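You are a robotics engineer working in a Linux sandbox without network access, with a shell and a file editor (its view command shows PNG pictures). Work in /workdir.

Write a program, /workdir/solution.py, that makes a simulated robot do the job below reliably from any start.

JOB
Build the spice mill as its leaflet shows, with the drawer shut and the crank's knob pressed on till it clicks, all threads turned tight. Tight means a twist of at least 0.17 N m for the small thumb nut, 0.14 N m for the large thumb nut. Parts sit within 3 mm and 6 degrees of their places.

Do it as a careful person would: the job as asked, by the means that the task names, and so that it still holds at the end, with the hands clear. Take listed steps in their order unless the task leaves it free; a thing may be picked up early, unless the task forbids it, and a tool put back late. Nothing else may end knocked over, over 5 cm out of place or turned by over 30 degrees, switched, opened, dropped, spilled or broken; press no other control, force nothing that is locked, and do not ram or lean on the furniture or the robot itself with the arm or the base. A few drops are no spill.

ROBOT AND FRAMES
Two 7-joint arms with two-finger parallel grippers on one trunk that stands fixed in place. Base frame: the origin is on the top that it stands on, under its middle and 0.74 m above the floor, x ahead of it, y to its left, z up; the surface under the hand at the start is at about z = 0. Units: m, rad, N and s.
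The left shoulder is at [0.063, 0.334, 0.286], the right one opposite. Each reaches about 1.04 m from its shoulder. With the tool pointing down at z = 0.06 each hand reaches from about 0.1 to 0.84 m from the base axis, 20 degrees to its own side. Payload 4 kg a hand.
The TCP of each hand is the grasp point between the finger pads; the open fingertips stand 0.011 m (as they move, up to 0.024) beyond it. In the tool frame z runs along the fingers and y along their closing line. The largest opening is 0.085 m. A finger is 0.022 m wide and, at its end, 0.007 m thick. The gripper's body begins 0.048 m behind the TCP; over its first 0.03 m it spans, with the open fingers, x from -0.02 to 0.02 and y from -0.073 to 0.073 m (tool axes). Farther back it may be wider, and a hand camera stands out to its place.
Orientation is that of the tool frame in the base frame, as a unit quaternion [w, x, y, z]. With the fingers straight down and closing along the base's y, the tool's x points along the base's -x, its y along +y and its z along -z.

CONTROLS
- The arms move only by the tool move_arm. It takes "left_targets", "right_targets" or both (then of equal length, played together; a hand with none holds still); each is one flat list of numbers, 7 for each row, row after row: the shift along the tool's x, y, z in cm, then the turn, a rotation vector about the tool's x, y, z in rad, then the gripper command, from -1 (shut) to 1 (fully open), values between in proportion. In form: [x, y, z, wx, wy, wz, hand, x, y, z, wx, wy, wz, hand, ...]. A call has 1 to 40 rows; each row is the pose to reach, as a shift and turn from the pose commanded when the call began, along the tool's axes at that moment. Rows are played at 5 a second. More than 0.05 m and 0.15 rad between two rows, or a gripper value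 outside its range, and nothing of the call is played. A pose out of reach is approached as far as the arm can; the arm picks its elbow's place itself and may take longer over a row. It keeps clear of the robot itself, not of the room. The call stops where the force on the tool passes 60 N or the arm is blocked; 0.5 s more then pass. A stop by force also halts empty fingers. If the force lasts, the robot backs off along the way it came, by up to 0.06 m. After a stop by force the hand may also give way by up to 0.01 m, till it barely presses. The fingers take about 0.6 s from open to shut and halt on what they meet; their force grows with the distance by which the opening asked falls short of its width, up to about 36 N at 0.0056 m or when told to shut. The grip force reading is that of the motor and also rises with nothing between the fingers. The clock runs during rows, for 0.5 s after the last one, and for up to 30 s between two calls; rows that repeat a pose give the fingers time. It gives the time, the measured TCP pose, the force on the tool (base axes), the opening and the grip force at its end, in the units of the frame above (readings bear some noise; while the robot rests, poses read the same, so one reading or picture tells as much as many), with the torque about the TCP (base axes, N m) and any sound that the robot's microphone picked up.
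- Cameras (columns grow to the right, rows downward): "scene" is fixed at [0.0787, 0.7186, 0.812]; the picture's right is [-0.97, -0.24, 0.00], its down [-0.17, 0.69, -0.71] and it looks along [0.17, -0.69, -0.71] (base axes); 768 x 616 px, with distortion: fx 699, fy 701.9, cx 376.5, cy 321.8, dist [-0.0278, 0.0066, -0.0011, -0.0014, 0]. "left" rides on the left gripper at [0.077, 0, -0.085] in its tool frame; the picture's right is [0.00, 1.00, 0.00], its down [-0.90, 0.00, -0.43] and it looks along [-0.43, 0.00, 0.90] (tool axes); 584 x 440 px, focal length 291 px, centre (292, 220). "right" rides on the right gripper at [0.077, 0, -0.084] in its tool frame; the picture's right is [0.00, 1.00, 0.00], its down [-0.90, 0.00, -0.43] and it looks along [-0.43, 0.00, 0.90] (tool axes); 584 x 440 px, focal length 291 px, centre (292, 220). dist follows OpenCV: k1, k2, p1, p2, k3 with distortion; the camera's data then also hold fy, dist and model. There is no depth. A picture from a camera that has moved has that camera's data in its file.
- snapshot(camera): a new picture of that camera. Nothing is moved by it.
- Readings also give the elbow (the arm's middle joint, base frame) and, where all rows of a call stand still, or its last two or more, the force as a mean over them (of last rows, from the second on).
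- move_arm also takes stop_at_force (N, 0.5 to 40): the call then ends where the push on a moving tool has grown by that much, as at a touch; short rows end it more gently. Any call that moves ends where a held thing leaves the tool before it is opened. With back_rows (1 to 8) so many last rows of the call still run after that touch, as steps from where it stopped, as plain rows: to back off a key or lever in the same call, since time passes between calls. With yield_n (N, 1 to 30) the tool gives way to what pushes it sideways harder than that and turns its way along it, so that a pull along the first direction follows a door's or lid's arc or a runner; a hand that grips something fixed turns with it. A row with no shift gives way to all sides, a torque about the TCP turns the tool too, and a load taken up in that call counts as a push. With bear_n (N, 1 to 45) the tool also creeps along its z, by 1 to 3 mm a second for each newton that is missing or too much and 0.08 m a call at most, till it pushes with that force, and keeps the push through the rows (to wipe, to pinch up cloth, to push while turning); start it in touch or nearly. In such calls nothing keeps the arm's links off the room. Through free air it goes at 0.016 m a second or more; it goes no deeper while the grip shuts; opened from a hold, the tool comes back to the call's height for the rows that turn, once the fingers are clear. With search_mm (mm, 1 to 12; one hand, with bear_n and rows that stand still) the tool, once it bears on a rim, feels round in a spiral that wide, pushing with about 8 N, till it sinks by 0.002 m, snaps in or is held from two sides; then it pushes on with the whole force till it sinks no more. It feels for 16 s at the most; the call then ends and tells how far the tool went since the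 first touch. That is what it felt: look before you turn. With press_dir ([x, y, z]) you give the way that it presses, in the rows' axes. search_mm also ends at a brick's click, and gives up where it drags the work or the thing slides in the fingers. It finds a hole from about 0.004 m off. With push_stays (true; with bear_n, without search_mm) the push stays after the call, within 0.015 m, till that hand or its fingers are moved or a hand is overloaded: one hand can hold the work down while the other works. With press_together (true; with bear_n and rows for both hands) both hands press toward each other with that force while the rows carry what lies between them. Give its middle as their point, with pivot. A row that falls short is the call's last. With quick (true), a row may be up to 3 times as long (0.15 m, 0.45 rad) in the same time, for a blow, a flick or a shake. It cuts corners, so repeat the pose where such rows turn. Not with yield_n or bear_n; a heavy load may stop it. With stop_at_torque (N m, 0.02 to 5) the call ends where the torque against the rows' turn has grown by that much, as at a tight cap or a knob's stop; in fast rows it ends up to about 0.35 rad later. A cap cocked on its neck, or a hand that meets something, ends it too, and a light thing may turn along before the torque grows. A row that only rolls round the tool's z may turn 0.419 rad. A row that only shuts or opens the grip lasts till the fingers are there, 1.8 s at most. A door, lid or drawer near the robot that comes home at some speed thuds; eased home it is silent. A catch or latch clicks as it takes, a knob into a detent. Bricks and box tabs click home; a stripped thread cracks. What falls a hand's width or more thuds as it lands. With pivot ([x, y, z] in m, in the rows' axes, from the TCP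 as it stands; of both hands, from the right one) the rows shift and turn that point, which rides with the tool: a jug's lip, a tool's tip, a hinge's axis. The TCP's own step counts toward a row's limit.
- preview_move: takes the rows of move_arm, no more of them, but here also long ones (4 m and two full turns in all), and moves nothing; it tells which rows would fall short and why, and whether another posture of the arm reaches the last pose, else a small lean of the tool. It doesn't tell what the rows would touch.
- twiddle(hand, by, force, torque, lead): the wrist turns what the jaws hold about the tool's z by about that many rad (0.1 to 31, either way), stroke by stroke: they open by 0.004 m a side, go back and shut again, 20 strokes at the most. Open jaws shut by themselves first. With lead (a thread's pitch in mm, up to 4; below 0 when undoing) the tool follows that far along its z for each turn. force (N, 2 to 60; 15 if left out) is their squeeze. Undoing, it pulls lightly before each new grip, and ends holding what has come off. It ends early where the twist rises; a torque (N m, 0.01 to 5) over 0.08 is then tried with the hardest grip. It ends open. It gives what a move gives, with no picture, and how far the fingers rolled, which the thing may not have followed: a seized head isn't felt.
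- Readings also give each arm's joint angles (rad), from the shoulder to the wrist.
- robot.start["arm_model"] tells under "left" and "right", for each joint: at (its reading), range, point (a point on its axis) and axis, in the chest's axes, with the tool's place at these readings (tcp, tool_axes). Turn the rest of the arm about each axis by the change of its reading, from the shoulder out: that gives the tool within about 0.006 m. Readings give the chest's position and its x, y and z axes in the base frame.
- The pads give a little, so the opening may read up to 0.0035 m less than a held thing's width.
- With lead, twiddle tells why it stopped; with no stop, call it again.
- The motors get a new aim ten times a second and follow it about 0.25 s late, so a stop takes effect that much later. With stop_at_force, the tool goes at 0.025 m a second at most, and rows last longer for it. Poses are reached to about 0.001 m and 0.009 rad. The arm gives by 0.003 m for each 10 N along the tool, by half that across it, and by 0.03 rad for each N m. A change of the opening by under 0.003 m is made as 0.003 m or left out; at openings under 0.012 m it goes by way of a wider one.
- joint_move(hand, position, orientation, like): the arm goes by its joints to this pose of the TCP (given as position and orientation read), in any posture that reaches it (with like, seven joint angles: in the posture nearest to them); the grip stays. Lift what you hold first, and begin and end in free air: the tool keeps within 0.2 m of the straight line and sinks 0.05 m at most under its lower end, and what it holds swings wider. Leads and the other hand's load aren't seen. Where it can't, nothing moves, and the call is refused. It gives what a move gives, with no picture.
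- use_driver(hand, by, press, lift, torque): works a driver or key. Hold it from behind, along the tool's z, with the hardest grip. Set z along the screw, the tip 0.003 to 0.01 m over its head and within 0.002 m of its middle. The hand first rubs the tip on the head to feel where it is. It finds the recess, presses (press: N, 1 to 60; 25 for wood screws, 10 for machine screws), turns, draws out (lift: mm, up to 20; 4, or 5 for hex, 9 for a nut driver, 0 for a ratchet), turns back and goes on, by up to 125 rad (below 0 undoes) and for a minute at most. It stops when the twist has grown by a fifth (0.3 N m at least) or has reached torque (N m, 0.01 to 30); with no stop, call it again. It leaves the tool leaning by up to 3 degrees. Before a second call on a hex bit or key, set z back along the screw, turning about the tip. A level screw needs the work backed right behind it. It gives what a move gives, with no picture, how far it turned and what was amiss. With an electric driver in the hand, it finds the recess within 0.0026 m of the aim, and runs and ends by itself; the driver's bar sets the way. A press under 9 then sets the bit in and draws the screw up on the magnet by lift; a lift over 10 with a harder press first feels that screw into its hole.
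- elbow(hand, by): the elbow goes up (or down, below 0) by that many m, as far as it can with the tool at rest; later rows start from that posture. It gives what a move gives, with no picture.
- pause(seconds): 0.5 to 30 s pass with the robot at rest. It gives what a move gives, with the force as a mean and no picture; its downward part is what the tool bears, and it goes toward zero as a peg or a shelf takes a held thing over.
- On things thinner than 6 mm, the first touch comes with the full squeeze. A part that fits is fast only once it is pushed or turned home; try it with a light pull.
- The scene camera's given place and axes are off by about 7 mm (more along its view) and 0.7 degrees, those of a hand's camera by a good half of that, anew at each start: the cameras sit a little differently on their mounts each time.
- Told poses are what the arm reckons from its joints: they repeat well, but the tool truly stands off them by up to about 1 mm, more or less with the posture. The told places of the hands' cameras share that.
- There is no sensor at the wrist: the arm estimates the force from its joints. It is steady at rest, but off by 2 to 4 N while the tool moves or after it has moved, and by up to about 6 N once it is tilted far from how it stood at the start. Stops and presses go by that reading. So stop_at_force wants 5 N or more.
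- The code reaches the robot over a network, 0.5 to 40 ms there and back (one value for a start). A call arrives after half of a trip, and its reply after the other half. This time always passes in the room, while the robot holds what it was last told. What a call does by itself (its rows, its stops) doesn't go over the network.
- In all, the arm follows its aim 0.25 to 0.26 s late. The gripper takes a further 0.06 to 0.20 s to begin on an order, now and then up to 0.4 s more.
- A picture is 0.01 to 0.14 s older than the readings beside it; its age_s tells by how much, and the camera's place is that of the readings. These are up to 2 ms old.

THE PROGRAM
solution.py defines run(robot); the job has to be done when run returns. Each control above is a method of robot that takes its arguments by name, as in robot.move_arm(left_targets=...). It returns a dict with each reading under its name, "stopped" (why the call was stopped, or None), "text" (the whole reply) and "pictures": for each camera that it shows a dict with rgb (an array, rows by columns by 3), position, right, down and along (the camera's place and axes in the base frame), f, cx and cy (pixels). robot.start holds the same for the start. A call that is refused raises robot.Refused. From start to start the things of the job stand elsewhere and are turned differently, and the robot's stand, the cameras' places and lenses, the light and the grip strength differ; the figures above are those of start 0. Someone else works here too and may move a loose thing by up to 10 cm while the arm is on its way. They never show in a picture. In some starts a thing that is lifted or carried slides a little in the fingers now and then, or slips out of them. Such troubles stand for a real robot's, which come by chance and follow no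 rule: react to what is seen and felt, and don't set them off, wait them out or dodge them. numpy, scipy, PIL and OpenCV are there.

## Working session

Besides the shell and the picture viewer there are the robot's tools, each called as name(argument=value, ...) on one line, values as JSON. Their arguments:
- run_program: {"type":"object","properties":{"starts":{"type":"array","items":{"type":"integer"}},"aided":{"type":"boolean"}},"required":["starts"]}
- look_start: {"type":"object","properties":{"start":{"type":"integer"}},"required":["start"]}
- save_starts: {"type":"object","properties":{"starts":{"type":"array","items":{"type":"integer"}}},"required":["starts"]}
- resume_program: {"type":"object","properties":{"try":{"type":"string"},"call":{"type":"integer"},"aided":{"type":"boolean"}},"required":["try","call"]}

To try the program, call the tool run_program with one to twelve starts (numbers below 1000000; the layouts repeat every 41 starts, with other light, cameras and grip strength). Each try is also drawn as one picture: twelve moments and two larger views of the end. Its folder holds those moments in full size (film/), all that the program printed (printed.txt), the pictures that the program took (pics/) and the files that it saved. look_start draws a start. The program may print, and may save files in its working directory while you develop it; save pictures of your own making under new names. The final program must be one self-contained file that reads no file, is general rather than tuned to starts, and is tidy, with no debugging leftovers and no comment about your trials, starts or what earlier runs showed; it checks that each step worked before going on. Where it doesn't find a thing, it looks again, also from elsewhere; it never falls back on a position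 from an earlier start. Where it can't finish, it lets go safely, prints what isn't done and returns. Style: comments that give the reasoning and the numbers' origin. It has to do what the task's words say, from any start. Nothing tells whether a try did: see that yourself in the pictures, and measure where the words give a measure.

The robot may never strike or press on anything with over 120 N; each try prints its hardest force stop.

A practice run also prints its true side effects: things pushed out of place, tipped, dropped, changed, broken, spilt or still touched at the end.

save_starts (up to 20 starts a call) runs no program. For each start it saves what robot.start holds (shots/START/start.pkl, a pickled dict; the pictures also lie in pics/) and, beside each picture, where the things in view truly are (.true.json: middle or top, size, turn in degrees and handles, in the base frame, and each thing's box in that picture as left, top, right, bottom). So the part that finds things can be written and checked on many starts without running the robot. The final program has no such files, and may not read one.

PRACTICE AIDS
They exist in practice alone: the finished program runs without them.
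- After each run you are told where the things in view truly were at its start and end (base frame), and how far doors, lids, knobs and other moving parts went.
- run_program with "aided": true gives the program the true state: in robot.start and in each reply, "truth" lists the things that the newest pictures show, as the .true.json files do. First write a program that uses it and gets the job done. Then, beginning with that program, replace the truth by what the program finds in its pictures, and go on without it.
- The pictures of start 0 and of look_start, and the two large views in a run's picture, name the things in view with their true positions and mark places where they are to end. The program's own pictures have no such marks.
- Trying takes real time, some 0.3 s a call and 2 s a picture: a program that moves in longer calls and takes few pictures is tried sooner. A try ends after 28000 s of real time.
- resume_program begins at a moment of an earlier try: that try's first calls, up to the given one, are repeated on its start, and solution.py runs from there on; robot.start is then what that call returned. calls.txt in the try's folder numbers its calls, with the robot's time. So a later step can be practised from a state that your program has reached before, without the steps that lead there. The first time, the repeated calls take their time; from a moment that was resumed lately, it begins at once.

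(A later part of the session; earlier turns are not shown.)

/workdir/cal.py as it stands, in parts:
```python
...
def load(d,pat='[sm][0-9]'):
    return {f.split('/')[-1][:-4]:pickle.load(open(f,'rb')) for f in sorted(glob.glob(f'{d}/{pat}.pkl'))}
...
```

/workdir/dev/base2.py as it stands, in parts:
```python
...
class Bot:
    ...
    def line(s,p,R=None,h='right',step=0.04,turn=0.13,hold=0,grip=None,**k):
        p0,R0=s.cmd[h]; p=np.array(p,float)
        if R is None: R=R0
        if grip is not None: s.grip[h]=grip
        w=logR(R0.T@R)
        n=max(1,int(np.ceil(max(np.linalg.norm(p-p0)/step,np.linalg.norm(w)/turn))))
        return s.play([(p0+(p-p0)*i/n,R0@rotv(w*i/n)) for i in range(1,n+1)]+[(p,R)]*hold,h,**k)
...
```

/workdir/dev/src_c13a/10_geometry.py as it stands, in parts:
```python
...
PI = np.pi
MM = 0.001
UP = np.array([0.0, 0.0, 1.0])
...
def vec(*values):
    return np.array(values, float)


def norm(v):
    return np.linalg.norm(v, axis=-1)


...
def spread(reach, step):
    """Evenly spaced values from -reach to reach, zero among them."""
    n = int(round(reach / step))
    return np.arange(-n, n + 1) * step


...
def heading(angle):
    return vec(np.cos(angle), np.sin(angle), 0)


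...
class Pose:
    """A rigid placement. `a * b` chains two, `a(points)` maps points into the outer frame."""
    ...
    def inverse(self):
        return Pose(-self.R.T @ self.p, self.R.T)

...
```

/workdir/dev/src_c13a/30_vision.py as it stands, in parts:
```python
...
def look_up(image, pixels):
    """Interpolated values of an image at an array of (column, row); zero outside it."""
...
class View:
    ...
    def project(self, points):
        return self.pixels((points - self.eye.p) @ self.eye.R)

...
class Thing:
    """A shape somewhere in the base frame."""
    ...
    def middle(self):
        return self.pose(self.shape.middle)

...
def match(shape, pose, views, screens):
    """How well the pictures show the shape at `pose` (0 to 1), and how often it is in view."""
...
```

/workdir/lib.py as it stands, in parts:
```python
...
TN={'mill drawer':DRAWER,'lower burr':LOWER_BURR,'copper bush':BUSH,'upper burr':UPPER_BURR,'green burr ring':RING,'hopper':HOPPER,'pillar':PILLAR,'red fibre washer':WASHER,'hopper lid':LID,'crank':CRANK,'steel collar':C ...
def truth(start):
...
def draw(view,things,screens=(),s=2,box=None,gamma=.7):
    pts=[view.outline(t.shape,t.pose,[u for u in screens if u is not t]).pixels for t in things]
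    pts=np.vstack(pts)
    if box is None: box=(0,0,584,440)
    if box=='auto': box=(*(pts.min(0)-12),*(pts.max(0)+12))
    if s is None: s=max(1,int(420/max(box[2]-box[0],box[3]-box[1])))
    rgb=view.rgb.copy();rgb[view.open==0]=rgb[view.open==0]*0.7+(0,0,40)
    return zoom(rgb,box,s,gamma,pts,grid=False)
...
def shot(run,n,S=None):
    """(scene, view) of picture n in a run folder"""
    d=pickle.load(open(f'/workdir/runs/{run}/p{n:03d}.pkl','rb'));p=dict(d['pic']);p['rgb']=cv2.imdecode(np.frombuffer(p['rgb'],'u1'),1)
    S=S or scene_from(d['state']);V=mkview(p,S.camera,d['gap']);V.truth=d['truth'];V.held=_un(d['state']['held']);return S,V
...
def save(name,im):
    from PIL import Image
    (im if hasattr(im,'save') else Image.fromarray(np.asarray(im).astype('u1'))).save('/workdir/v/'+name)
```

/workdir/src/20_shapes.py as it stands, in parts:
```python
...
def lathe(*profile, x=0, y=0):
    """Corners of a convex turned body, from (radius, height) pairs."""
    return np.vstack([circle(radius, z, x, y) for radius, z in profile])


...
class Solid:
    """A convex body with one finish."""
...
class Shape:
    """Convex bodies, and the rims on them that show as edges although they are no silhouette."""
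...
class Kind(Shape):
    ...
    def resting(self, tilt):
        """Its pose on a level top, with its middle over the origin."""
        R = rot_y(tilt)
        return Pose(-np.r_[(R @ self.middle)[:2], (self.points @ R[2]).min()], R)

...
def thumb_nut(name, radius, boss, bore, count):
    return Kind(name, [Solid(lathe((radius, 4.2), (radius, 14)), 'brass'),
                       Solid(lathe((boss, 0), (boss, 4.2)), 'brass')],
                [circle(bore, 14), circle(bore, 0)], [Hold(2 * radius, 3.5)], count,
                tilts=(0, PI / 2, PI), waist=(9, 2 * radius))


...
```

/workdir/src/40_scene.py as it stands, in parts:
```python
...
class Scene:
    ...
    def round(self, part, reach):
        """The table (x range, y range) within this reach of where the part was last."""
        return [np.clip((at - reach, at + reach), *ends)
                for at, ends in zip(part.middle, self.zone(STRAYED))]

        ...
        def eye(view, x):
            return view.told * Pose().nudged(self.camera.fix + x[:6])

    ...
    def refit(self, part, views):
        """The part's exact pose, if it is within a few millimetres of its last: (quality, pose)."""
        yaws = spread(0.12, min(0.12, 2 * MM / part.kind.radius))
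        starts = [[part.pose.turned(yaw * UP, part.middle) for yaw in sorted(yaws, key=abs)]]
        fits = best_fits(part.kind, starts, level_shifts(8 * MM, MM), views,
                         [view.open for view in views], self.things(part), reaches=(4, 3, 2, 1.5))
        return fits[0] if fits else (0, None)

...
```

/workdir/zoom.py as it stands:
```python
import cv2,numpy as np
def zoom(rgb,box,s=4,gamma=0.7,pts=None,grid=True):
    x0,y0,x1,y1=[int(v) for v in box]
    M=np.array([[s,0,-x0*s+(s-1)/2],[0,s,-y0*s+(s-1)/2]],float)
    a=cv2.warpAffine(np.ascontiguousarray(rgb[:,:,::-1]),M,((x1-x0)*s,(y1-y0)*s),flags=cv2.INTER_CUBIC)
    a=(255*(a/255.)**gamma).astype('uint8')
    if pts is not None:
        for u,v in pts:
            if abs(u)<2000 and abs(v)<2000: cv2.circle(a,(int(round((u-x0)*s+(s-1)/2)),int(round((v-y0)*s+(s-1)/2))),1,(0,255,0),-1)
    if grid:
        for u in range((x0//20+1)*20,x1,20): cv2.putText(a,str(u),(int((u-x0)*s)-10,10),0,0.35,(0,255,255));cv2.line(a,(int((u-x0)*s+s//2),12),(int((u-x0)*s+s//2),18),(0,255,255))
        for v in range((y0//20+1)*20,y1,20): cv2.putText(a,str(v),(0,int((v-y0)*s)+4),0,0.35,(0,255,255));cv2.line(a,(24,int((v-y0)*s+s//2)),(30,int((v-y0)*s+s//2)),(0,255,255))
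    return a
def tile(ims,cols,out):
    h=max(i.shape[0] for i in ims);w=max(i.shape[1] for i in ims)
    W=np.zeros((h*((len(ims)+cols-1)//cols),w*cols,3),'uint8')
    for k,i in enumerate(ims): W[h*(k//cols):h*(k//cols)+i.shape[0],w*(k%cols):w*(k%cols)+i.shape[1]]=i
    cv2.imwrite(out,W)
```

View /workdir/v/a.png

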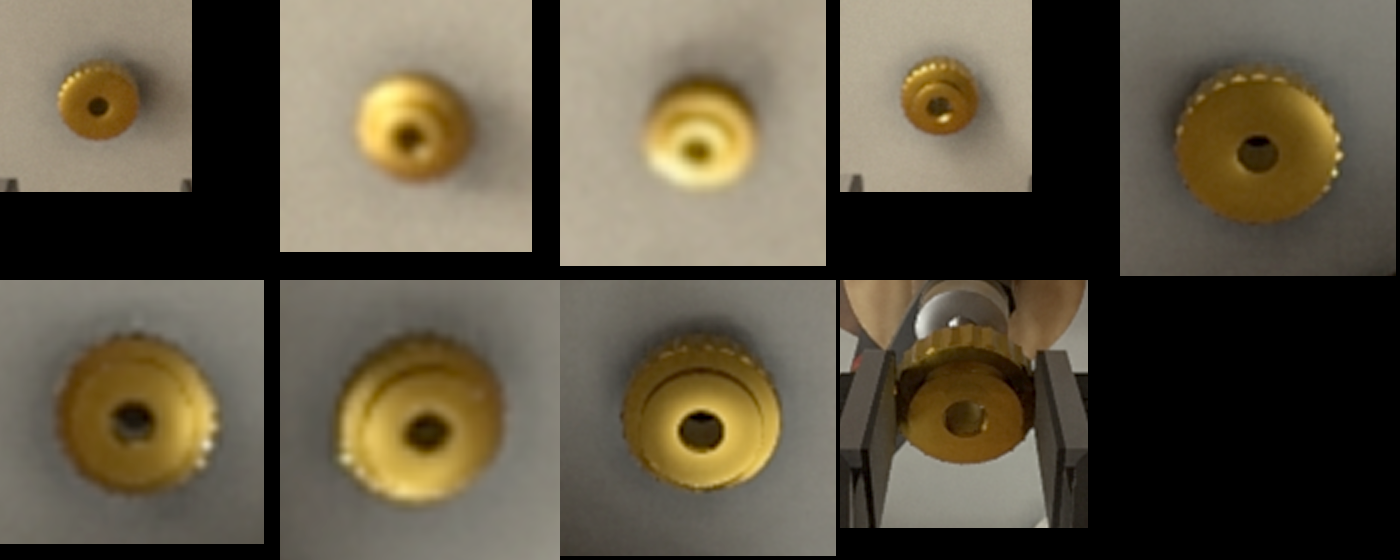

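```bash
cd /workdir && sed -n 40,150p src/30_vision.py
```

```text
class Outline:
    """Sample points on a shape's visible edges: in its frame, in the picture, and their normals."""

    def __init__(self, points, pixels, normals, finishes, share=1.0):
        self.points, self.pixels, self.normals = points, pixels, normals
        self.finishes, self.share = finishes, share

    def only(self, keep):
        return Outline(self.points[keep], self.pixels[keep], self.normals[keep],
                       self.finishes[keep], keep.mean() if keep.size else 0.0)


class View:
    """One picture of the hand camera."""

    def __init__(self, picture, camera, gap):
        self.camera, self.gap = camera, gap
        self.f, self.centre = picture['f'], vec(picture['cx'], picture['cy']) - 0.5
        u, _, v = np.linalg.svd(np.array([picture[k] for k in ('right', 'down', 'along')]).T)
        self.told = Pose(picture['position'], u @ v)
        self.tool = self.told * Camera.TOLD.inverse()
        self.smooth = cv2.GaussianBlur(picture['rgb'].astype('f4'), (0, 0), 0.7)
        self.refresh()

    def refresh(self):
        """Take over the camera's present correction, and mask what the fingers cover."""
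        self.eye = self.told * Pose().nudged(self.camera.fix)
        self.open = np.ones(self.smooth.shape[:2], np.uint8)
        self.open[:2] = self.open[-2:] = self.open[:, :2] = self.open[:, -2:] = 0
        fingers = [self.tool(piece) for piece in gripper(self.gap).pieces]
        self.open = self.without(fingers, self.camera.slack)

    def without(self, bodies, slack):
        """The open part of the picture, less these convex bodies and `slack` px round them."""
        covered = np.zeros_like(self.open)
        for points in bodies:
            seen = (points - self.eye.p) @ self.eye.R
            front, back = seen[seen[:, 2] > 0.01, None], seen[seen[:, 2] <= 0.01]
            if len(front):      # what lies behind the camera is cut off
                cuts = front + (back - front) * (0.01 - front[..., 2:]) / (back - front)[..., 2:]
                seen = np.vstack([front[:, 0], cuts.reshape(-1, 3)])
                hull = cv2.convexHull(self.pixels(seen).round().astype('i4'))
                cv2.fillConvexPoly(covered, hull, 1)
        return self.open * (1 - cv2.dilate(covered, disc(slack)))

    def pixels(self, seen):
        return seen[..., :2] / np.maximum(seen[..., 2:], 0.01) * self.f + self.centre

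    def project(self, points):
        return self.pixels((points - self.eye.p) @ self.eye.R)

    def faces(self, point, radius):
        """Whether any of a ball can be in the picture."""
        seen = (point - self.eye.p) @ self.eye.R
        return (np.abs(seen[:2]) < seen[2] * self.centre / self.f + 1.4 * radius).all()

    def edges(self, shape, pose, eye=None, most=500):
        """The edges that `shape` would show at `pose` if nothing else were in the way."""
        seen = (eye or self.eye).inverse() * pose
        loops = [solid.points[cv2.convexHull(self.pixels(seen(solid.points)).astype('f4'),
                                             returnPoints=False)[:, 0]]
                 for solid in shape.solids] + shape.rims
        finishes = [solid.finish for solid in shape.solids] + [''] * len(shape.rims)
        finishes = np.repeat(finishes, [len(loop) for loop in loops])
        starts, ends = np.vstack(loops), np.vstack([np.roll(loop, -1, 0) for loop in loops])
        along = self.pixels(seen(ends)) - self.pixels(seen(starts))
        lengths = norm(along) + 1e-9
        total = np.cumsum(lengths)
        marks = np.arange(0, total[-1], max(2.0, total[-1] / most))
        i = np.searchsorted(total, marks)
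        points = ends[i] + (starts[i] - ends[i]) * ((total[i] - marks) / lengths[i])[:, None]
        own = np.ones(len(i), bool)
        for solid in shape.solids:
            own &= ~solid.hides(seen.inverse().p, points, -0.25 * MM)
        outward = along[i][:, ::-1] * (1, -1) / lengths[i, None]
        return Outline(points, self.pixels(seen(points)), outward, finishes[i]).only(own)

    def outline(self, shape, pose, screens=(), eye=None, outer=False):
        """Those edges, less what the fingers or the things in `screens` hide.

        With `outer`, only the silhouette of the whole: it is the one edge that a wide search
        can't mix up with its neighbours.
        """
        eye = eye or self.eye
        edges = self.edges(shape, pose, eye)
        keep = (look_up(self.open, edges.pixels) > 0) | (shape is PAD_SIDES)
        if outer:
            beside = np.c_[(edges.pixels + 2 * edges.normals - self.centre) / self.f, keep * 0 + 1]
            into = pose.inverse() * eye
            for solid in shape.solids:
                keep &= ~solid.hides(into.p, into(beside), 0)
        for other in screens:
            if in_line(eye.p, pose(shape.middle), shape.radius, other):
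                into = other.pose.inverse()
                points = (into * pose)(edges.points)
                for solid in other.shape.solids:
                    keep[keep] = ~solid.hides(into(eye.p), points[keep], 0.8 * MM)
        return edges.only(keep)

    @cached_property
    def grain(self):
        """Edge directions as a doubled-angle field: length 1 on a clear edge, 0 on a plain face."""
        level = np.log(self.smooth + 30)
        dx, dy = (cv2.Sobel(level, -1, *order) / 8 for order in ((1, 0), (0, 1)))
        power = (dx * dx + dy * dy).sum(2)
        faint = max(6 * np.median(power), 0.03 ** 2)
        field = np.dstack([(dx * dx - dy * dy).sum(2), 2 * (dx * dy).sum(2)])
        return field / (power + faint)[..., None].astype('f4')

    @cached_property
    def soft_grain(self):
```

```bash
cd /workdir && export OMP_NUM_THREADS=1 OPENBLAS_NUM_THREADS=1 && cat > t70.py <<'E'
# index of all close looks (refit lines) with truth: -> v/close.pkl
import glob,pickle,re,numpy as np
NM={'drawer':'mill drawer','burr ring':'green burr ring','washer':'red fibre washer','lid':'hopper lid','collar':'steel collar','knob':'crank knob'}
out=[]
for d in sorted(glob.glob('runs/0[2-9]*_start*')):
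    if d<'runs/029': continue
    try: L=open(d+'/log.txt').read().split('\n')
    except: continue
    for a,b in zip(L,L[1:]):
        if a.endswith('PIC') and b.startswith('refit'):
            n=int(a.split()[0]);name=b[6:].split(' q ')[0];D=pickle.load(open(f'{d}/p{n:03d}.pkl','rb'));t=D['truth'] or [];t=t if isinstance(t,list) else t['things']
            i=D['state']['part'];p=np.array(D['state']['parts'][i]['pose'][0])
            c=[x for x in t if x['name']==NM.get(name,name) and np.linalg.norm(np.array(x['centre'][:2])-p[:2])<.06]
            if c: out.append((d[5:],n,i,name,min(c,key=lambda x:np.linalg.norm(np.array(x['centre'][:2])-p[:2])),D['state']['parts'][i]['pose'][1][2][2]))
pickle.dump(out,open('v/close.pkl','wb'));print(len(out))
for r,n,i,name,t,up in out:
    d=abs(np.degrees(np.arccos(np.clip(up,-1,1)))-t['tilt'])
    if ('nut' in name or name=='knob') and (d>20 or t['tilt']>120): print(r,n,name,t['tilt'],round(up,1))
E
python t70.py
```

```text
1545
030_start25 271 small thumb nut 0 -1.0
030_start25 282 small thumb nut 0 -1.0
030_start25 286 small thumb nut 0 -1.0
030_start26 458 large thumb nut 180 1.0
030_start31 237 small thumb nut 0 -1.0
031_start37 473 small thumb nut 180 1.0
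031_start38 447 small thumb nut 180 -1.0
031_start38 457 small thumb nut 180 1.0
031_start7 553 small thumb nut 0 -1.0
032_start51 274 small thumb nut 180 1.0
033_start59 279 small thumb nut 180 1.0
```

```bash
cd /workdir && export OMP_NUM_THREADS=1 OPENBLAS_NUM_THREADS=1 && cat > e.py <<'E'
exec(open('lib.py').read())
ims=[]
for run,n in (('030_start26',458),('031_start37',473),('031_start38',457),('032_start51',274),('033_start59',279)):
    S,V=shot(run,n);p=S.parts[S.d['part']];k=p.kind;p.pose=Pose(p.middle*(1,1,0))*k.resting(PI)
    q,pose=S.refit(p,[V]);R=k.holds[0].width/2/MM;res=[]
    for boss in np.arange(R-8,R-2,.25):
        sh=Shape([Solid(lathe((boss,0),(boss,4.2)),'brass')]);res.append((round(boss,2),round(float(match(sh,pose,[V],[])[0]),2)))
    print(run,round(q,2),sorted(res,key=lambda r:-r[1])[:5]);b=max(res,key=lambda r:r[1])[0]
    ims.append(draw(V,[Thing(thumb_nut('',R,b,3.3,1),pose)],s=None,box='auto'))
tile(ims,3,'v/a.png')
E
python e.py | sed 's/np.float64//g'
```

```text
030_start26 0.73 [((9.2), 0.63), ((8.7), 0.62), ((8.95), 0.62), ((9.45), 0.6), ((9.7), 0.57)]
031_start37 0.58 [((4.95), 0.48), ((5.45), 0.48), ((5.2), 0.47), ((4.7), 0.45), ((5.7), 0.45)]
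031_start38 0.63 [((3.7), 0.6), ((5.2), 0.59), ((4.95), 0.58), ((4.7), 0.57), ((5.45), 0.57)]
032_start51 0.62 [((7.95), 0.5), ((4.95), 0.48), ((5.2), 0.48), ((8.2), 0.48), ((7.7), 0.47)]
033_start59 0.65 [((8.2), 0.6), ((8.45), 0.58), ((9.45), 0.58), ((7.95), 0.57), ((8.7), 0.56)]
```

View /workdir/v/a.png

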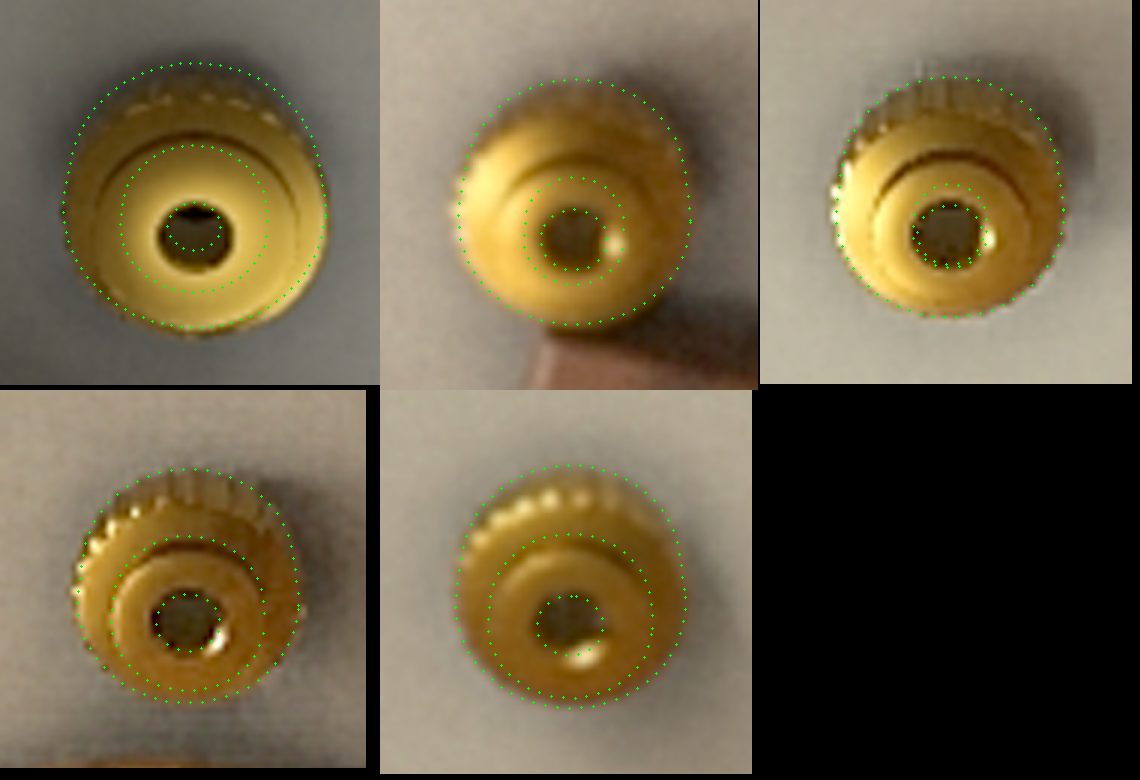

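```bash
cd /workdir && export OMP_NUM_THREADS=1 OPENBLAS_NUM_THREADS=1 && cat > t71.py <<'E'
exec(open('lib.py').read())
import re
D=[];
def prof(V,pose,k):
    top=pose(k.middle)+7*MM*UP;to=V.eye.p-top;a=np.arctan2(to[1],to[0])+spread(.6,.1);R=k.holds[0].width/2
    r=R+np.arange(-9,4.1,.5)*MM;pts=top+np.array([heading(x) for x in a])[:,None]*r[:,None]
    return np.log(look_up(V.smooth,V.project(pts))+10),np.arctan2(norm(to[:2]),to[2]),norm(to)
for run,n,i,name,t,up in pickle.load(open('v/close.pkl','rb')):
    if 'nut' in name and (t['tilt']<5 or t['tilt']>175) and abs(up)>.9:
        S,V=shot(run,n);p=S.parts[i];k=p.kind;p.pose=Pose(p.middle*(1,1,0)+(p.middle[2]-.007)*UP)*k.resting(0)
        q,pose=S.refit(p,[V])
        if q>.4: D.append((run,n,name,t['tilt'],q,*prof(V,pose,k)))
pickle.dump(D,open('v/prof.pkl','wb'));print(len(D))
E
python t71.py; cat > e.py <<'E'
import pickle,numpy as np
from PIL import Image,ImageDraw
D=pickle.load(open('v/prof.pkl','rb'));im=Image.new('RGB',(1200,600),'white');d=ImageDraw.Draw(im)
for inv in (0,1):
  for run,n,name,tilt,q,P,a,dist in D:
    if (tilt>90)!=inv: continue
    y=P[...,:2].mean((0,2));y=y-y[6];x0=0 if 'small' in name else 600
    d.line([(x0+20+i*21,250-v*300) for i,v in enumerate(y)],fill='red' if inv else (120,120,255),width=2 if inv else 1)
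for x0 in (0,600):
  for i in range(0,27,2): d.text((x0+15+i*21,580),str(i//2-9),fill='black')
im.save('v/a.png');print(np.percentile([x[6] for x in D],[0,5,50,95,100]))
E
python e.py
```

```text
304
[0.08197126 0.2890333  0.46077726 0.88536266 1.07397626]
```

View /workdir/v/a.png

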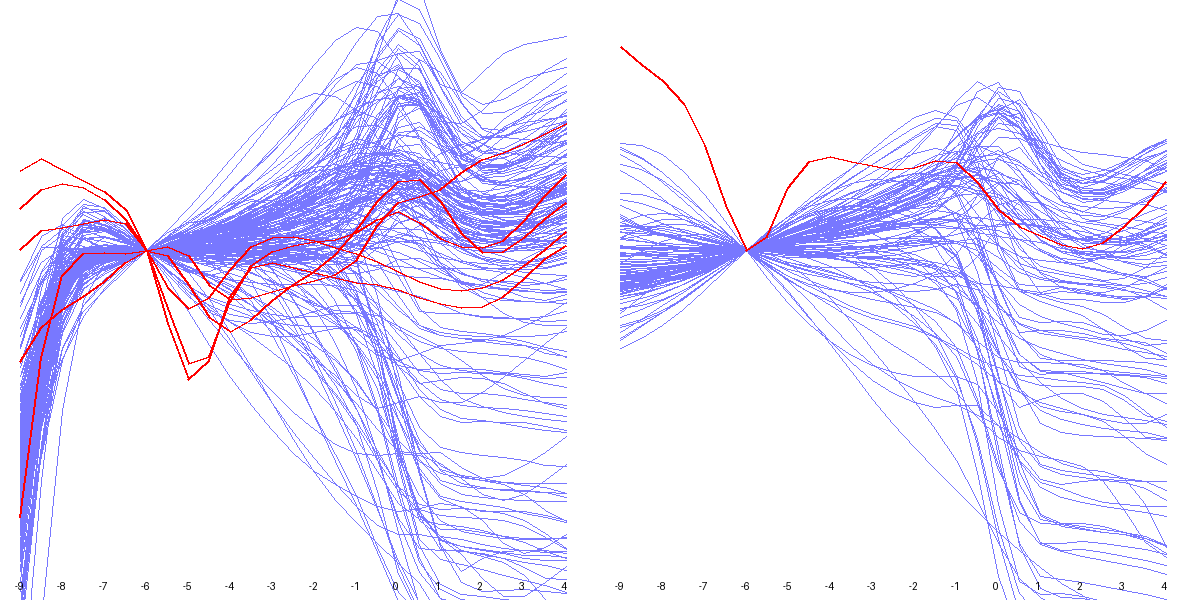

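```bash
cd /workdir && export OMP_NUM_THREADS=1 OPENBLAS_NUM_THREADS=1 && cat > t72.py <<'E'
exec(open('lib.py').read())
import re
def prof(V,pose,k):
    top=pose(k.middle)+7*MM*UP;to=V.eye.p-top;a=np.arctan2(to[1],to[0])+spread(PI,PI/18);R=k.holds[0].width/2
    r=R+np.arange(-9,4.1,.5)*MM;pts=top+np.array([heading(x) for x in a])[:,None]*r[:,None]
    return np.log(look_up(V.smooth,V.project(pts))+10),np.arctan2(norm(to[:2]),to[2]),norm(to)
D=[]
if sys.argv[1]=='a':
  for run,n,i,name,t,up in pickle.load(open('v/close.pkl','rb')):
    if 'nut' in name and (t['tilt']<5 or t['tilt']>175) and abs(up)>.9:
        S,V=shot(run,n);p=S.parts[i];k=p.kind;p.pose=Pose(p.middle*(1,1,0)+(p.middle[2]-.007)*UP)*k.resting(0)
        q,pose=S.refit(p,[V])
        if q>.4: D.append((run,n,name,t['tilt'],q,*prof(V,pose,k)))
else:
  ims=[]
  for d in sorted(glob.glob('runs/029_*')+glob.glob('runs/03*_*')):
    L=open(d+'/log.txt').read().split('\n');name=''
    for a,b in zip(L,L[1:]):
        if a.startswith('MOVE'): name=a[5:].split(' seat')[0]
        if a.endswith('PIC') and b.startswith('take_aim') and name.endswith('nut'):
            n=int(a.split()[0]);S,V=shot(d[5:],n);k=TN[name];pose=V.tool*V.held
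            T=V.truth if isinstance(V.truth,list) else V.truth['things'];t=[t for t in T if t['name']==name and norm(pose(k.middle)-t['centre'])<.02]
            if t:
                D.append((d[5:],n,name,t[0]['tilt'],0,*prof(V,pose,k)))
                if t[0]['tilt']>90 or len(D)%45==0: ims.append(draw(V,[Thing(k,pose)],s=None,box='auto').resize((300,300)))
  tile(ims,5,'v/a.png')
pickle.dump(D,open(f'v/prof{sys.argv[1]}.pkl','wb'));print(len(D))
E
(python t72.py a & python t72.py b; wait); cat > e.py <<'E'
import pickle,numpy as np
for w in 'ab':
  D=pickle.load(open(f'v/prof{w}.pkl','rb'))
  for sect in (3,6,9):
   for lo,hi in ((5,11),(5,12),(6,13)):
    for st in (2,3):
     for mode in ('pos','abs'):
      def f(P):
        y=P[18-sect:19+sect,:,:2].mean(2);c=np.arange(lo,hi+1);s=(y[:,c-st]+y[:,c+st])/2-y[:,c]
        return np.mean((s if mode=='pos' else np.abs(s)).max(1))
      u=np.sort([f(x[5]) for x in D if x[3]<90]);v=np.sort([f(x[5]) for x in D if x[3]>90])
      if v[0]/u[-3]>(1.8 if w=='a' else 1): print(w,sect,lo,hi,st,mode,np.round(np.median(u),3),np.round(u[-5:],3),np.round(v,3))
E
python e.py
```

```text
304
a 3 5 11 2 pos 0.014 [0.049 0.049 0.05  0.052 0.056] [0.09  0.13  0.166 0.287 0.303 0.359]
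a 6 5 11 2 pos 0.015 [0.036 0.041 0.041 0.043 0.049] [0.1   0.131 0.149 0.233 0.262 0.335]
a 6 5 12 2 pos 0.016 [0.039 0.041 0.042 0.043 0.049] [0.1   0.131 0.149 0.233 0.262 0.335]
a 6 6 13 2 pos 0.018 [0.041 0.042 0.043 0.049 0.049] [0.1   0.131 0.149 0.233 0.262 0.335]
a 9 5 11 2 pos 0.016 [0.034 0.035 0.035 0.038 0.041] [0.085 0.102 0.121 0.199 0.213 0.271]
a 9 5 12 2 pos 0.017 [0.034 0.035 0.037 0.038 0.041] [0.097 0.104 0.121 0.203 0.213 0.271]
a 9 5 12 3 pos 0.031 [0.065 0.068 0.069 0.07  0.071] [0.128 0.166 0.184 0.279 0.291 0.353]
a 9 6 13 2 pos 0.018 [0.037 0.038 0.038 0.039 0.041] [0.097 0.104 0.121 0.204 0.213 0.271]Traceback (most recent call last):
  File "/workdir/t72.py", line 26, in <module>
    tile(ims,5,'v/a.png')
    ~~~~^^^^^^^^^^^^^^^^^
  File "/workdir/zoom.py", line 15, in tile
    h=max(i.shape[0] for i in ims);w=max(i.shape[1] for i in ims)
  File "/workdir/zoom.py", line 15, in <genexpr>
    h=max(i.shape[0] for i in ims);w=max(i.shape[1] for i in ims)
          ^^^^^^^
AttributeError: 'NoneType' object has no attribute 'shape'
Traceback (most recent call last):
  File "/workdir/e.py", line 3, in <module>
    D=pickle.load(open(f'v/prof{w}.pkl','rb'))
                  ~~~~^^^^^^^^^^^^^^^^^^^^^^^
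FileNotFoundError: [Errno 2] No such file or directory: 'v/profb.pkl'
```

View /workdir/v/a.png

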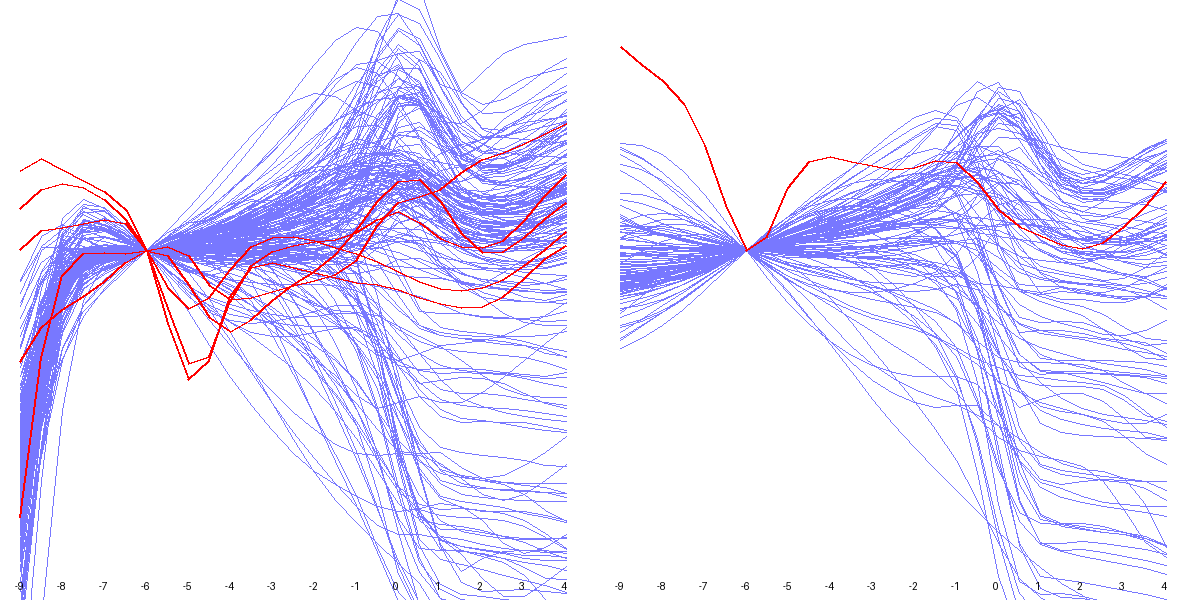

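```bash
cd /workdir && export OMP_NUM_THREADS=1 OPENBLAS_NUM_THREADS=1 && sed -i "s/draw(V,\[Thing(k,pose)\],s=None,box='auto').resize((300,300))/cv2.resize(draw(V,[Thing(k,pose)],s=None,box='auto'),(240,240))/" t72.py && python t72.py b && sed -i "s/in 'ab'/in 'b'/" e.py && python e.py | head -20
```

```text
180
b 3 6 13 2 pos 0.031 [0.057 0.057 0.059 0.28  0.457] [0.059 0.103 0.124 0.13  0.131 0.166 0.278]
b 6 5 11 2 pos 0.027 [0.049 0.053 0.056 0.168 0.305] [0.143 0.207 0.215 0.218 0.234 0.264 0.507]
b 6 5 11 3 pos 0.033 [0.062 0.063 0.072 0.226 0.383] [0.196 0.276 0.302 0.319 0.32  0.351 0.664]
b 6 5 12 2 pos 0.028 [0.052 0.053 0.056 0.168 0.305] [0.144 0.207 0.218 0.222 0.237 0.274 0.507]
b 6 5 12 3 pos 0.035 [0.063 0.064 0.073 0.226 0.384] [0.209 0.277 0.303 0.325 0.332 0.372 0.664]
b 6 6 13 2 pos 0.027 [0.051 0.051 0.052 0.162 0.244] [0.153 0.208 0.219 0.238 0.24  0.297 0.507]
b 6 6 13 2 abs 0.041 [0.1   0.115 0.149 0.18  0.368] [0.18  0.219 0.221 0.245 0.296 0.303 0.527]
b 6 6 13 3 pos 0.04 [0.073 0.081 0.099 0.214 0.307] [0.226 0.291 0.324 0.331 0.346 0.402 0.664]
b 6 6 13 3 abs 0.067 [0.204 0.225 0.233 0.251 0.513] [0.272 0.318 0.331 0.362 0.393 0.412 0.69 ]
b 9 5 11 2 pos 0.024 [0.045 0.047 0.07  0.132 0.208] [0.149 0.189 0.223 0.241 0.262 0.268 0.517]
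b 9 5 11 2 abs 0.038 [0.126 0.13  0.136 0.143 0.275] [0.181 0.214 0.238 0.247 0.285 0.303 0.546]
b 9 5 11 3 pos 0.027 [0.055 0.06  0.09  0.173 0.258] [0.208 0.251 0.327 0.335 0.339 0.341 0.655]
b 9 5 12 2 pos 0.026 [0.048 0.055 0.085 0.138 0.209] [0.161 0.205 0.238 0.243 0.271 0.277 0.524]
b 9 5 12 2 abs 0.04 [0.135 0.136 0.146 0.147 0.283] [0.185 0.219 0.246 0.247 0.286 0.319 0.546]
b 9 5 12 3 pos 0.03 [0.061 0.091 0.111 0.182 0.26 ] [0.256 0.302 0.347 0.376 0.376 0.398 0.674]
b 9 6 13 2 pos 0.025 [0.053 0.06  0.071 0.139 0.168] [0.189 0.225 0.243 0.255 0.287 0.3   0.524]
b 9 6 13 2 abs 0.042 [0.117 0.159 0.159 0.167 0.292] [0.208 0.232 0.247 0.26  0.305 0.329 0.541]
b 9 6 13 3 pos 0.039 [0.079 0.087 0.111 0.188 0.207] [0.299 0.348 0.378 0.403 0.425 0.429 0.675]
b 9 6 13 3 abs 0.068 [0.206 0.22  0.222 0.24  0.437] [0.33  0.367 0.378 0.414 0.432 0.477 0.696]
```

View /workdir/v/a.png

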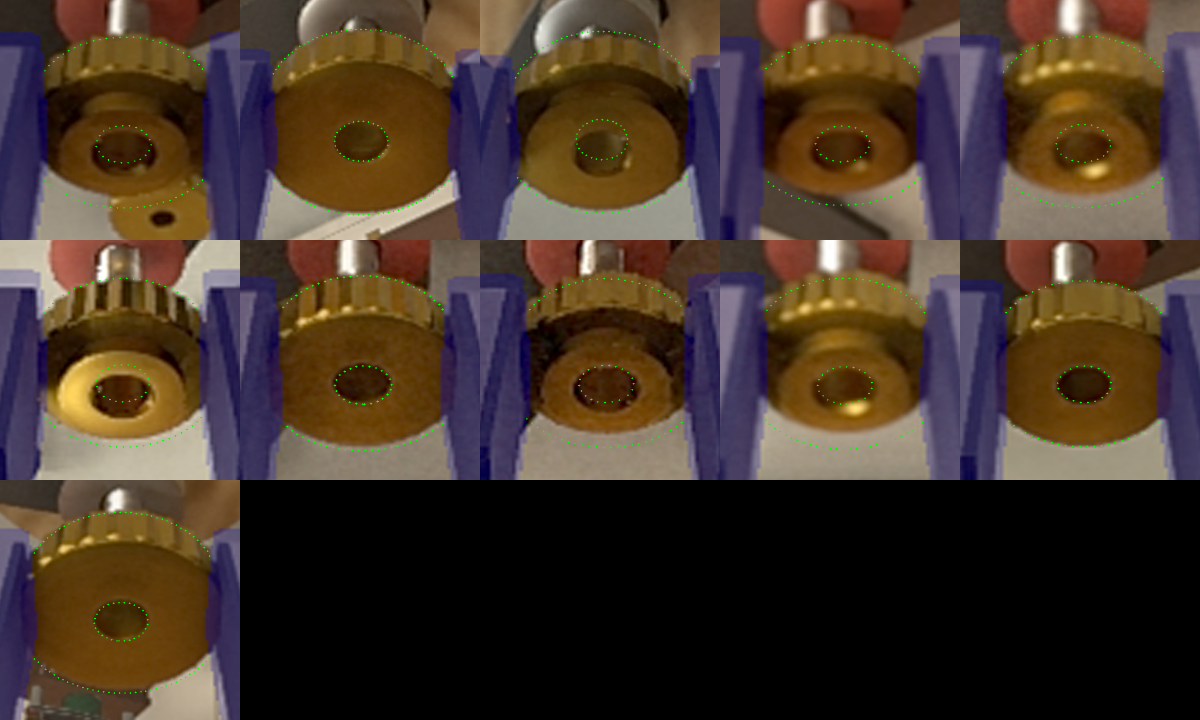

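```bash
cd /workdir && export OMP_NUM_THREADS=1 OPENBLAS_NUM_THREADS=1 && cat > e.py <<'E'
exec(open('lib.py').read())
C=pickle.load(open('v/close.pkl','rb'));ims=[]
for name in ('lower burr','copper bush','burr ring','pillar','washer','collar'):
    row=[]
    for lo,hi,m in ((0,5,1),(85,95,3),(175,181,2)):
        c=[x for x in C if x[3]==name and lo<=x[4]['tilt']<hi];c=c[::max(1,len(c)//m)][:m];print(name,lo,len(c),end='; ')
        for run,n,i,_,t,up in c:
            S,V=shot(run,n);c0=V.project(vec(*t['centre'])[None])[0];r=int(291*(S.parts[i].kind.radius+.003)/norm(V.eye.p-t['centre']))+2
            row.append(cv2.resize(zoom(V.rgb,(c0[0]-r,c0[1]-r,c0[0]+r,c0[1]+r),4,.7,np.zeros((0,2)),grid=False),(190,190)))
        row+=[np.zeros((190,190,3),'u1')]*(m-len(c))
    ims+=row
tile(ims,6,'v/a.png')
E
python e.py
```

```text
lower burr 0 1; lower burr 85 3; lower burr 175 0; copper bush 0 1; copper bush 85 3; copper bush 175 2; burr ring 0 1; burr ring 85 3; burr ring 175 0; pillar 0 1; pillar 85 3; pillar 175 0; washer 0 1; washer 85 3; washer 175 0; collar 0 1; collar 85 3; collar 175 0; 
```

View /workdir/v/a.png

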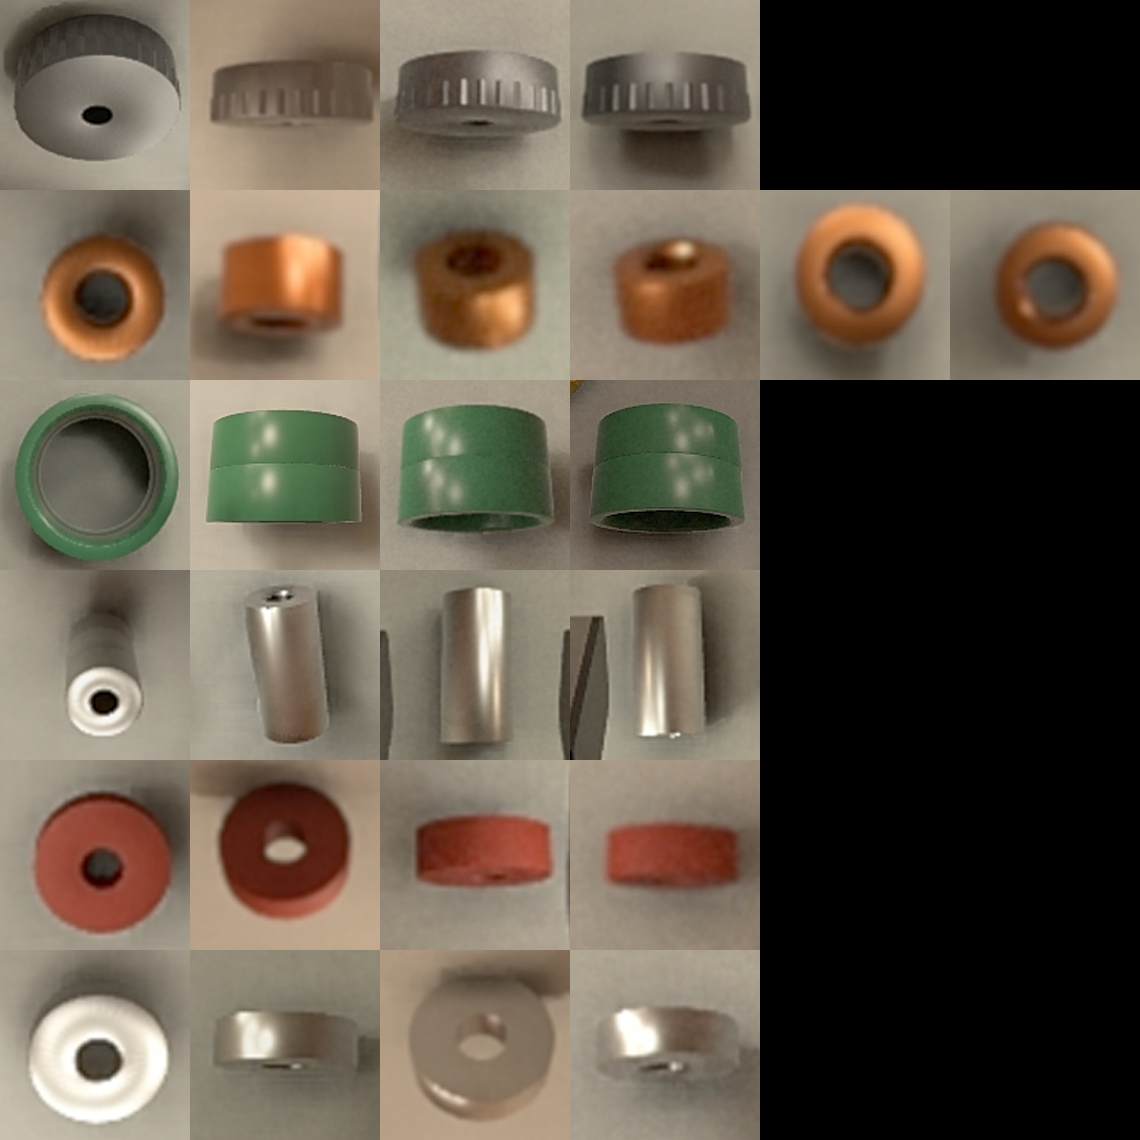

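```bash
cd /workdir && export OMP_NUM_THREADS=1 OPENBLAS_NUM_THREADS=1 && cat > t73.py <<'E'
exec(open('lib.py').read())
D=[]
for run,n,i,name,t,up in pickle.load(open('v/close.pkl','rb')):
    if name=='lower burr':
        S,V=shot(run,n);p=S.parts[i];q,pose=S.refit(p,[V])
        if q<.4: continue
        e=pose.inverse()(V.eye.p);a=np.arctan2(e[1],e[0])+spread(.9,.02);z=np.arange(0,14.1,1)*MM
        pts=np.array([heading(x) for x in a])*.0225+z[:,None,None]*UP
        D.append((run,n,t['tilt'],a,np.log(look_up(V.smooth,V.project(pose(pts))).mean(-1)+10),np.arctan2(norm(e[:2])-.0225,e[2])))
pickle.dump(D,open('v/ribs.pkl','wb'))
E
python t73.py; cat > e.py <<'E'
import pickle,numpy as np
np.set_printoptions(suppress=True,linewidth=220,precision=1)
D=pickle.load(open('v/ribs.pkl','rb'))
def amp(x,N):
    a,y=x[3],x[4];w=np.hanning(len(a));return np.abs((y-y.mean(1,keepdims=True))*w@np.exp(1j*N*a))/w.sum()*2e3
print([(N,round(np.mean([amp(x,N).max() for x in D]),1)) for N in range(20,44,2)])
N=max(range(20,44),key=lambda N:np.mean([amp(x,N).max() for x in D]));print(N)
print(np.median([amp(x,N) for x in D if x[2]<20],0))
R=sorted((amp(x,N)[9:13].mean()/amp(x,N)[2:6].mean(),x[0],x[1],x[2],round(x[5],2),amp(x,N)) for x in D)
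for r in R[:8]+[r for r in R if r[3]>50]: print(round(r[0],1),*r[1:])
print(len(R))
E
python e.py| sed 's/np.float64//g'
```

```text
[(20, (27.1)), (22, (34.5)), (24, (43.7)), (26, (49.8)), (28, (50.7)), (30, (50.2)), (32, (42.5)), (34, (31.1)), (36, (22.9)), (38, (20.9)), (40, (18.6)), (42, (16.3))]
27
[12.7 11.5 11.3 14.1 14.5 14.8 14.8 11.9 19.1 21.4 22.3 21.6 19.2 19.3 14.6]
0.0 031_start35 91 90 1.71 [ 50.2 197.5 236.2 222.4 224.9 225.8 196.2  85.2  10.7   5.2   2.3   4.9   1.6   2.5   4.3]
0.0 031_start34 79 90 1.77 [ 33.2 219.5 247.4 238.9 241.6 243.1 212.   55.1   7.1   7.5  10.1   6.5   3.6  10.9   5.2]
0.0 031_start27 83 90 1.63 [35.2 97.2 99.9 95.1 88.5 80.3 48.1  8.8  3.3  1.3  3.4  5.5  4.4  1.9  4.5]
0.0 031_start36 77 90 1.7 [ 23.4  61.1  74.2  93.2 113.6 127.2 117.4  21.    3.2   2.9   2.6   5.9   5.2   5.3   9.4]
0.3 029_start9 70 0 0.02 [13.2 12.1 11.1  9.8  9.   7.9  7.4  6.1  5.4  4.1  3.4  2.8  2.4  2.   1.7]
0.6 034_start70 73 0 0.01 [10.2  9.7  9.   8.4  7.6  7.2  6.2  5.8  5.2  4.8  4.2  4.7  4.2  4.3  4.5]
0.6 031_start5 108 0 0.01 [31.6 30.3 29.6 28.  26.9 25.7 24.1 22.3 20.2 18.  16.2 14.2 12.4 10.6  8.2]
0.6 032_start49 56 0 0.03 [31.1 29.3 27.7 25.  22.3 19.4 16.1 13.6 11.9 12.2 12.2 14.3 15.1 16.6 18.7]
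0.0 031_start35 91 90 1.71 [ 50.2 197.5 236.2 222.4 224.9 225.8 196.2  85.2  10.7   5.2   2.3   4.9   1.6   2.5   4.3]
0.0 031_start34 79 90 1.77 [ 33.2 219.5 247.4 238.9 241.6 243.1 212.   55.1   7.1   7.5  10.1   6.5   3.6  10.9   5.2]
0.0 031_start27 83 90 1.63 [35.2 97.2 99.9 95.1 88.5 80.3 48.1  8.8  3.3  1.3  3.4  5.5  4.4  1.9  4.5]
0.0 031_start36 77 90 1.7 [ 23.4  61.1  74.2  93.2 113.6 127.2 117.4  21.    3.2   2.9   2.6   5.9   5.2   5.3   9.4]
7.3 031_start33 77 90 0.24 [ 14.8   6.3   1.    9.8  19.7  37.8  60.9  86.3 108.8 123.3 130.6 125.6 115.6  92.5  69.8]
12.4 031_start7 90 90 1.43 [  3.2   3.    2.4   7.7  13.4  16.5  11.6  35.2 112.9 135.1 129.1 116.9 115.6 101.4  34.1]
20.2 031_start35 81 90 1.27 [  5.1  11.8  10.2  10.9  10.2  14.9  17.5  87.9 203.5 228.3 232.8 236.5 236.6 188.3  47. ]
25.9 031_start27 70 90 1.39 [  2.9   1.6   2.4   5.4   7.6   3.4   4.9   8.2  78.2 106.8 115.4 127.6 137.  118.1  27. ]
27.8 031_start36 93 90 1.36 [  5.5   7.4   4.3   3.1   3.7   1.4   4.9  18.2 122.1 114.4  94.4  80.2  59.7  40.2  15.4]
28.0 031_start33 67 90 1.4 [  9.    2.9   1.3   6.    8.7   9.    7.5  45.8 154.4 175.8 175.  172.8 176.9 150.   32. ]
30.0 031_start34 69 90 1.23 [  5.6  16.6   6.9  13.8   8.7   4.5   8.8  65.8 225.8 250.1 255.5 253.6 257.8 237.   38.1]
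34.9 031_start5 82 90 1.37 [ 12.8   4.5   3.2   4.8   7.7   7.7  10.6  17.5 206.5 206.4 206.3 201.9 197.1 173.4  25.9]
37.3 031_start5 92 90 1.41 [  7.5   3.4   2.    6.7   7.1   6.4   4.6  28.8 209.7 209.8 202.6 212.6 202.6 175.4  15.8]
37.6 031_start36 67 90 1.31 [  4.2   0.8   3.6   1.2   4.5   2.9   1.1  28.7 144.  142.2 125.6 106.9  85.2  67.5  17.8]
42.4 031_start7 80 90 1.39 [  2.8   5.6   2.4   3.2   2.3   3.4   8.7  24.3 121.3 123.3 120.3 121.1 113.5  98.5  14.6]
110
```

```bash
cd /workdir && export OMP_NUM_THREADS=1 OPENBLAS_NUM_THREADS=1 && cat > t74.py <<'E'
exec(open('lib.py').read())
D=[];ims=[]
for d in sorted(glob.glob('runs/029_*')+glob.glob('runs/03*_*')):
    L=open(d+'/log.txt').read().split('\n');name=''
    for a,b in zip(L,L[1:]):
        if a.startswith('MOVE'): name=a[5:].split(' seat')[0]
        if a.endswith('PIC') and b.startswith('take_aim') and name=='lower burr':
            n=int(a.split()[0]);S,V=shot(d[5:],n);k=TN[name];pose=V.tool*V.held
            e=pose.inverse()(V.eye.p);a=np.arctan2(e[1],e[0])+spread(.9,.02);z=np.arange(0,14.1,1)*MM
            pts=np.array([heading(x) for x in a])*.0225+z[:,None,None]*UP
            D.append((d[5:],n,b[25:50],a,np.log(look_up(V.smooth,V.project(pose(pts))).mean(-1)+10),np.arctan2(norm(e[:2])-.0225,e[2])))
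            if len(D)%10==0: ims.append(cv2.resize(draw(V,[Thing(k,pose)],s=None,box='auto'),(300,300)))
tile(ims,4,'v/a.png')
pickle.dump(D,open('v/ribsb.pkl','wb'))
E
python t74.py; cat > e.py <<'E'
import pickle,numpy as np
np.set_printoptions(suppress=True,linewidth=220,precision=1)
def amp(x,N=28):
    a,y=x[3],x[4];w=np.hanning(len(a));return np.abs((y-y.mean(1,keepdims=True))*w@np.exp(1j*N*a))/w.sum()*2e3
for f in ('ribs','ribsb'):
    D=[x for x in pickle.load(open(f'v/{f}.pkl','rb')) if .25<x[5]<1.15]
    print(np.median([amp(x) for x in D],0))
    R=sorted((amp(x)[9:13].mean()/amp(x)[2:6].mean(),x[0],x[1],x[2],round(x[5],2),amp(x)) for x in D)
    print(np.array([r[0] for r in R]))
    for r in R[:4]: print(round(r[0],1),*r[1:])
E
python e.py| sed 's/np.float64//g'
```

```text
[12.2  8.9 11.7 16.4 17.5 18.9 14.4  8.7 22.1 28.1 29.  27.3 24.4 27.9 15.2]
[ 0.7  0.7  0.8  0.9  0.9  0.9  1.   1.   1.   1.   1.   1.   1.   1.1  1.2  1.2  1.2  1.2  1.3  1.3  1.3  1.3  1.4  1.4  1.4  1.5  1.6  1.6  1.7  1.8  1.9  1.9  2.3  2.5  2.6  2.9  3.   3.2  3.2  3.2  3.7  3.7  3.8
  4.1  5.2  7.  10.6 14.5 16.7 30.9]
0.7 031_start35 70 0 0.75 [12.9 34.4 45.9 56.2 61.1 63.5 48.6 16.  24.5 35.7 51.4 33.9 30.8 17.9  7.5]
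0.7 031_start38 73 0 0.85 [29.5  9.  20.4 35.7 33.2 40.4 34.9 20.2 30.  37.9 27.1 18.5 12.  28.4  7.6]
0.8 031_start36 55 0 0.78 [12.2  3.8 26.8 56.5 61.6 55.3 56.2 34.  28.6 43.8 44.5 38.2 28.4 33.8 18.6]
0.9 029_start10 56 0 0.72 [ 5.1 10.3 39.  54.4 53.1 54.8 56.8 34.6 37.3 57.6 49.3 35.9 30.1 19.7 10.7]
[16.6  3.9  3.3  5.7 11.9 14.2 10.  13.8 24.7 25.1 27.8 25.  30.9 44.9  7. ]
[ 1.4  1.6  1.9  2.1  2.1  2.2  2.3  2.4  2.4  2.5  2.9  3.   3.3  3.4  3.4  3.6  3.7  4.3  5.3  5.4  5.9  7.4  7.6  7.9  9.4 10.3 21.8]
1.4 034_start68 64 slid [-0.5, -0.0, -0.3] t 1.09 [ 9.1  3.  14.6 10.8  8.2 12.4 19.3  6.  27.1 15.4 22.8 15.4 12.  14.5  9. ]
1.6 029_start14 62 slid [-0.1, 0.7, -0.4] tu 1.12 [ 4.2  3.9  0.8 16.1 26.3 22.4 11.9 11.3 11.3 11.3 11.6 13.3 69.7 14.4  8. ]
1.9 034_start64 137 slid [0.1, 0.2, 0.2] turn 1.08 [ 7.7  1.8  2.2  8.  12.2 15.5 12.2 14.2 15.2 18.  22.2 14.1 17.3 20.5  8.8]
2.1 033_start56 94 slid [0.1, 0.2, -0.1] tur 1.13 [16.9  3.2  1.4  2.7 14.6 17.4 13.7 10.1 17.1 15.  19.8 19.3 21.4 70.   2.1]
```

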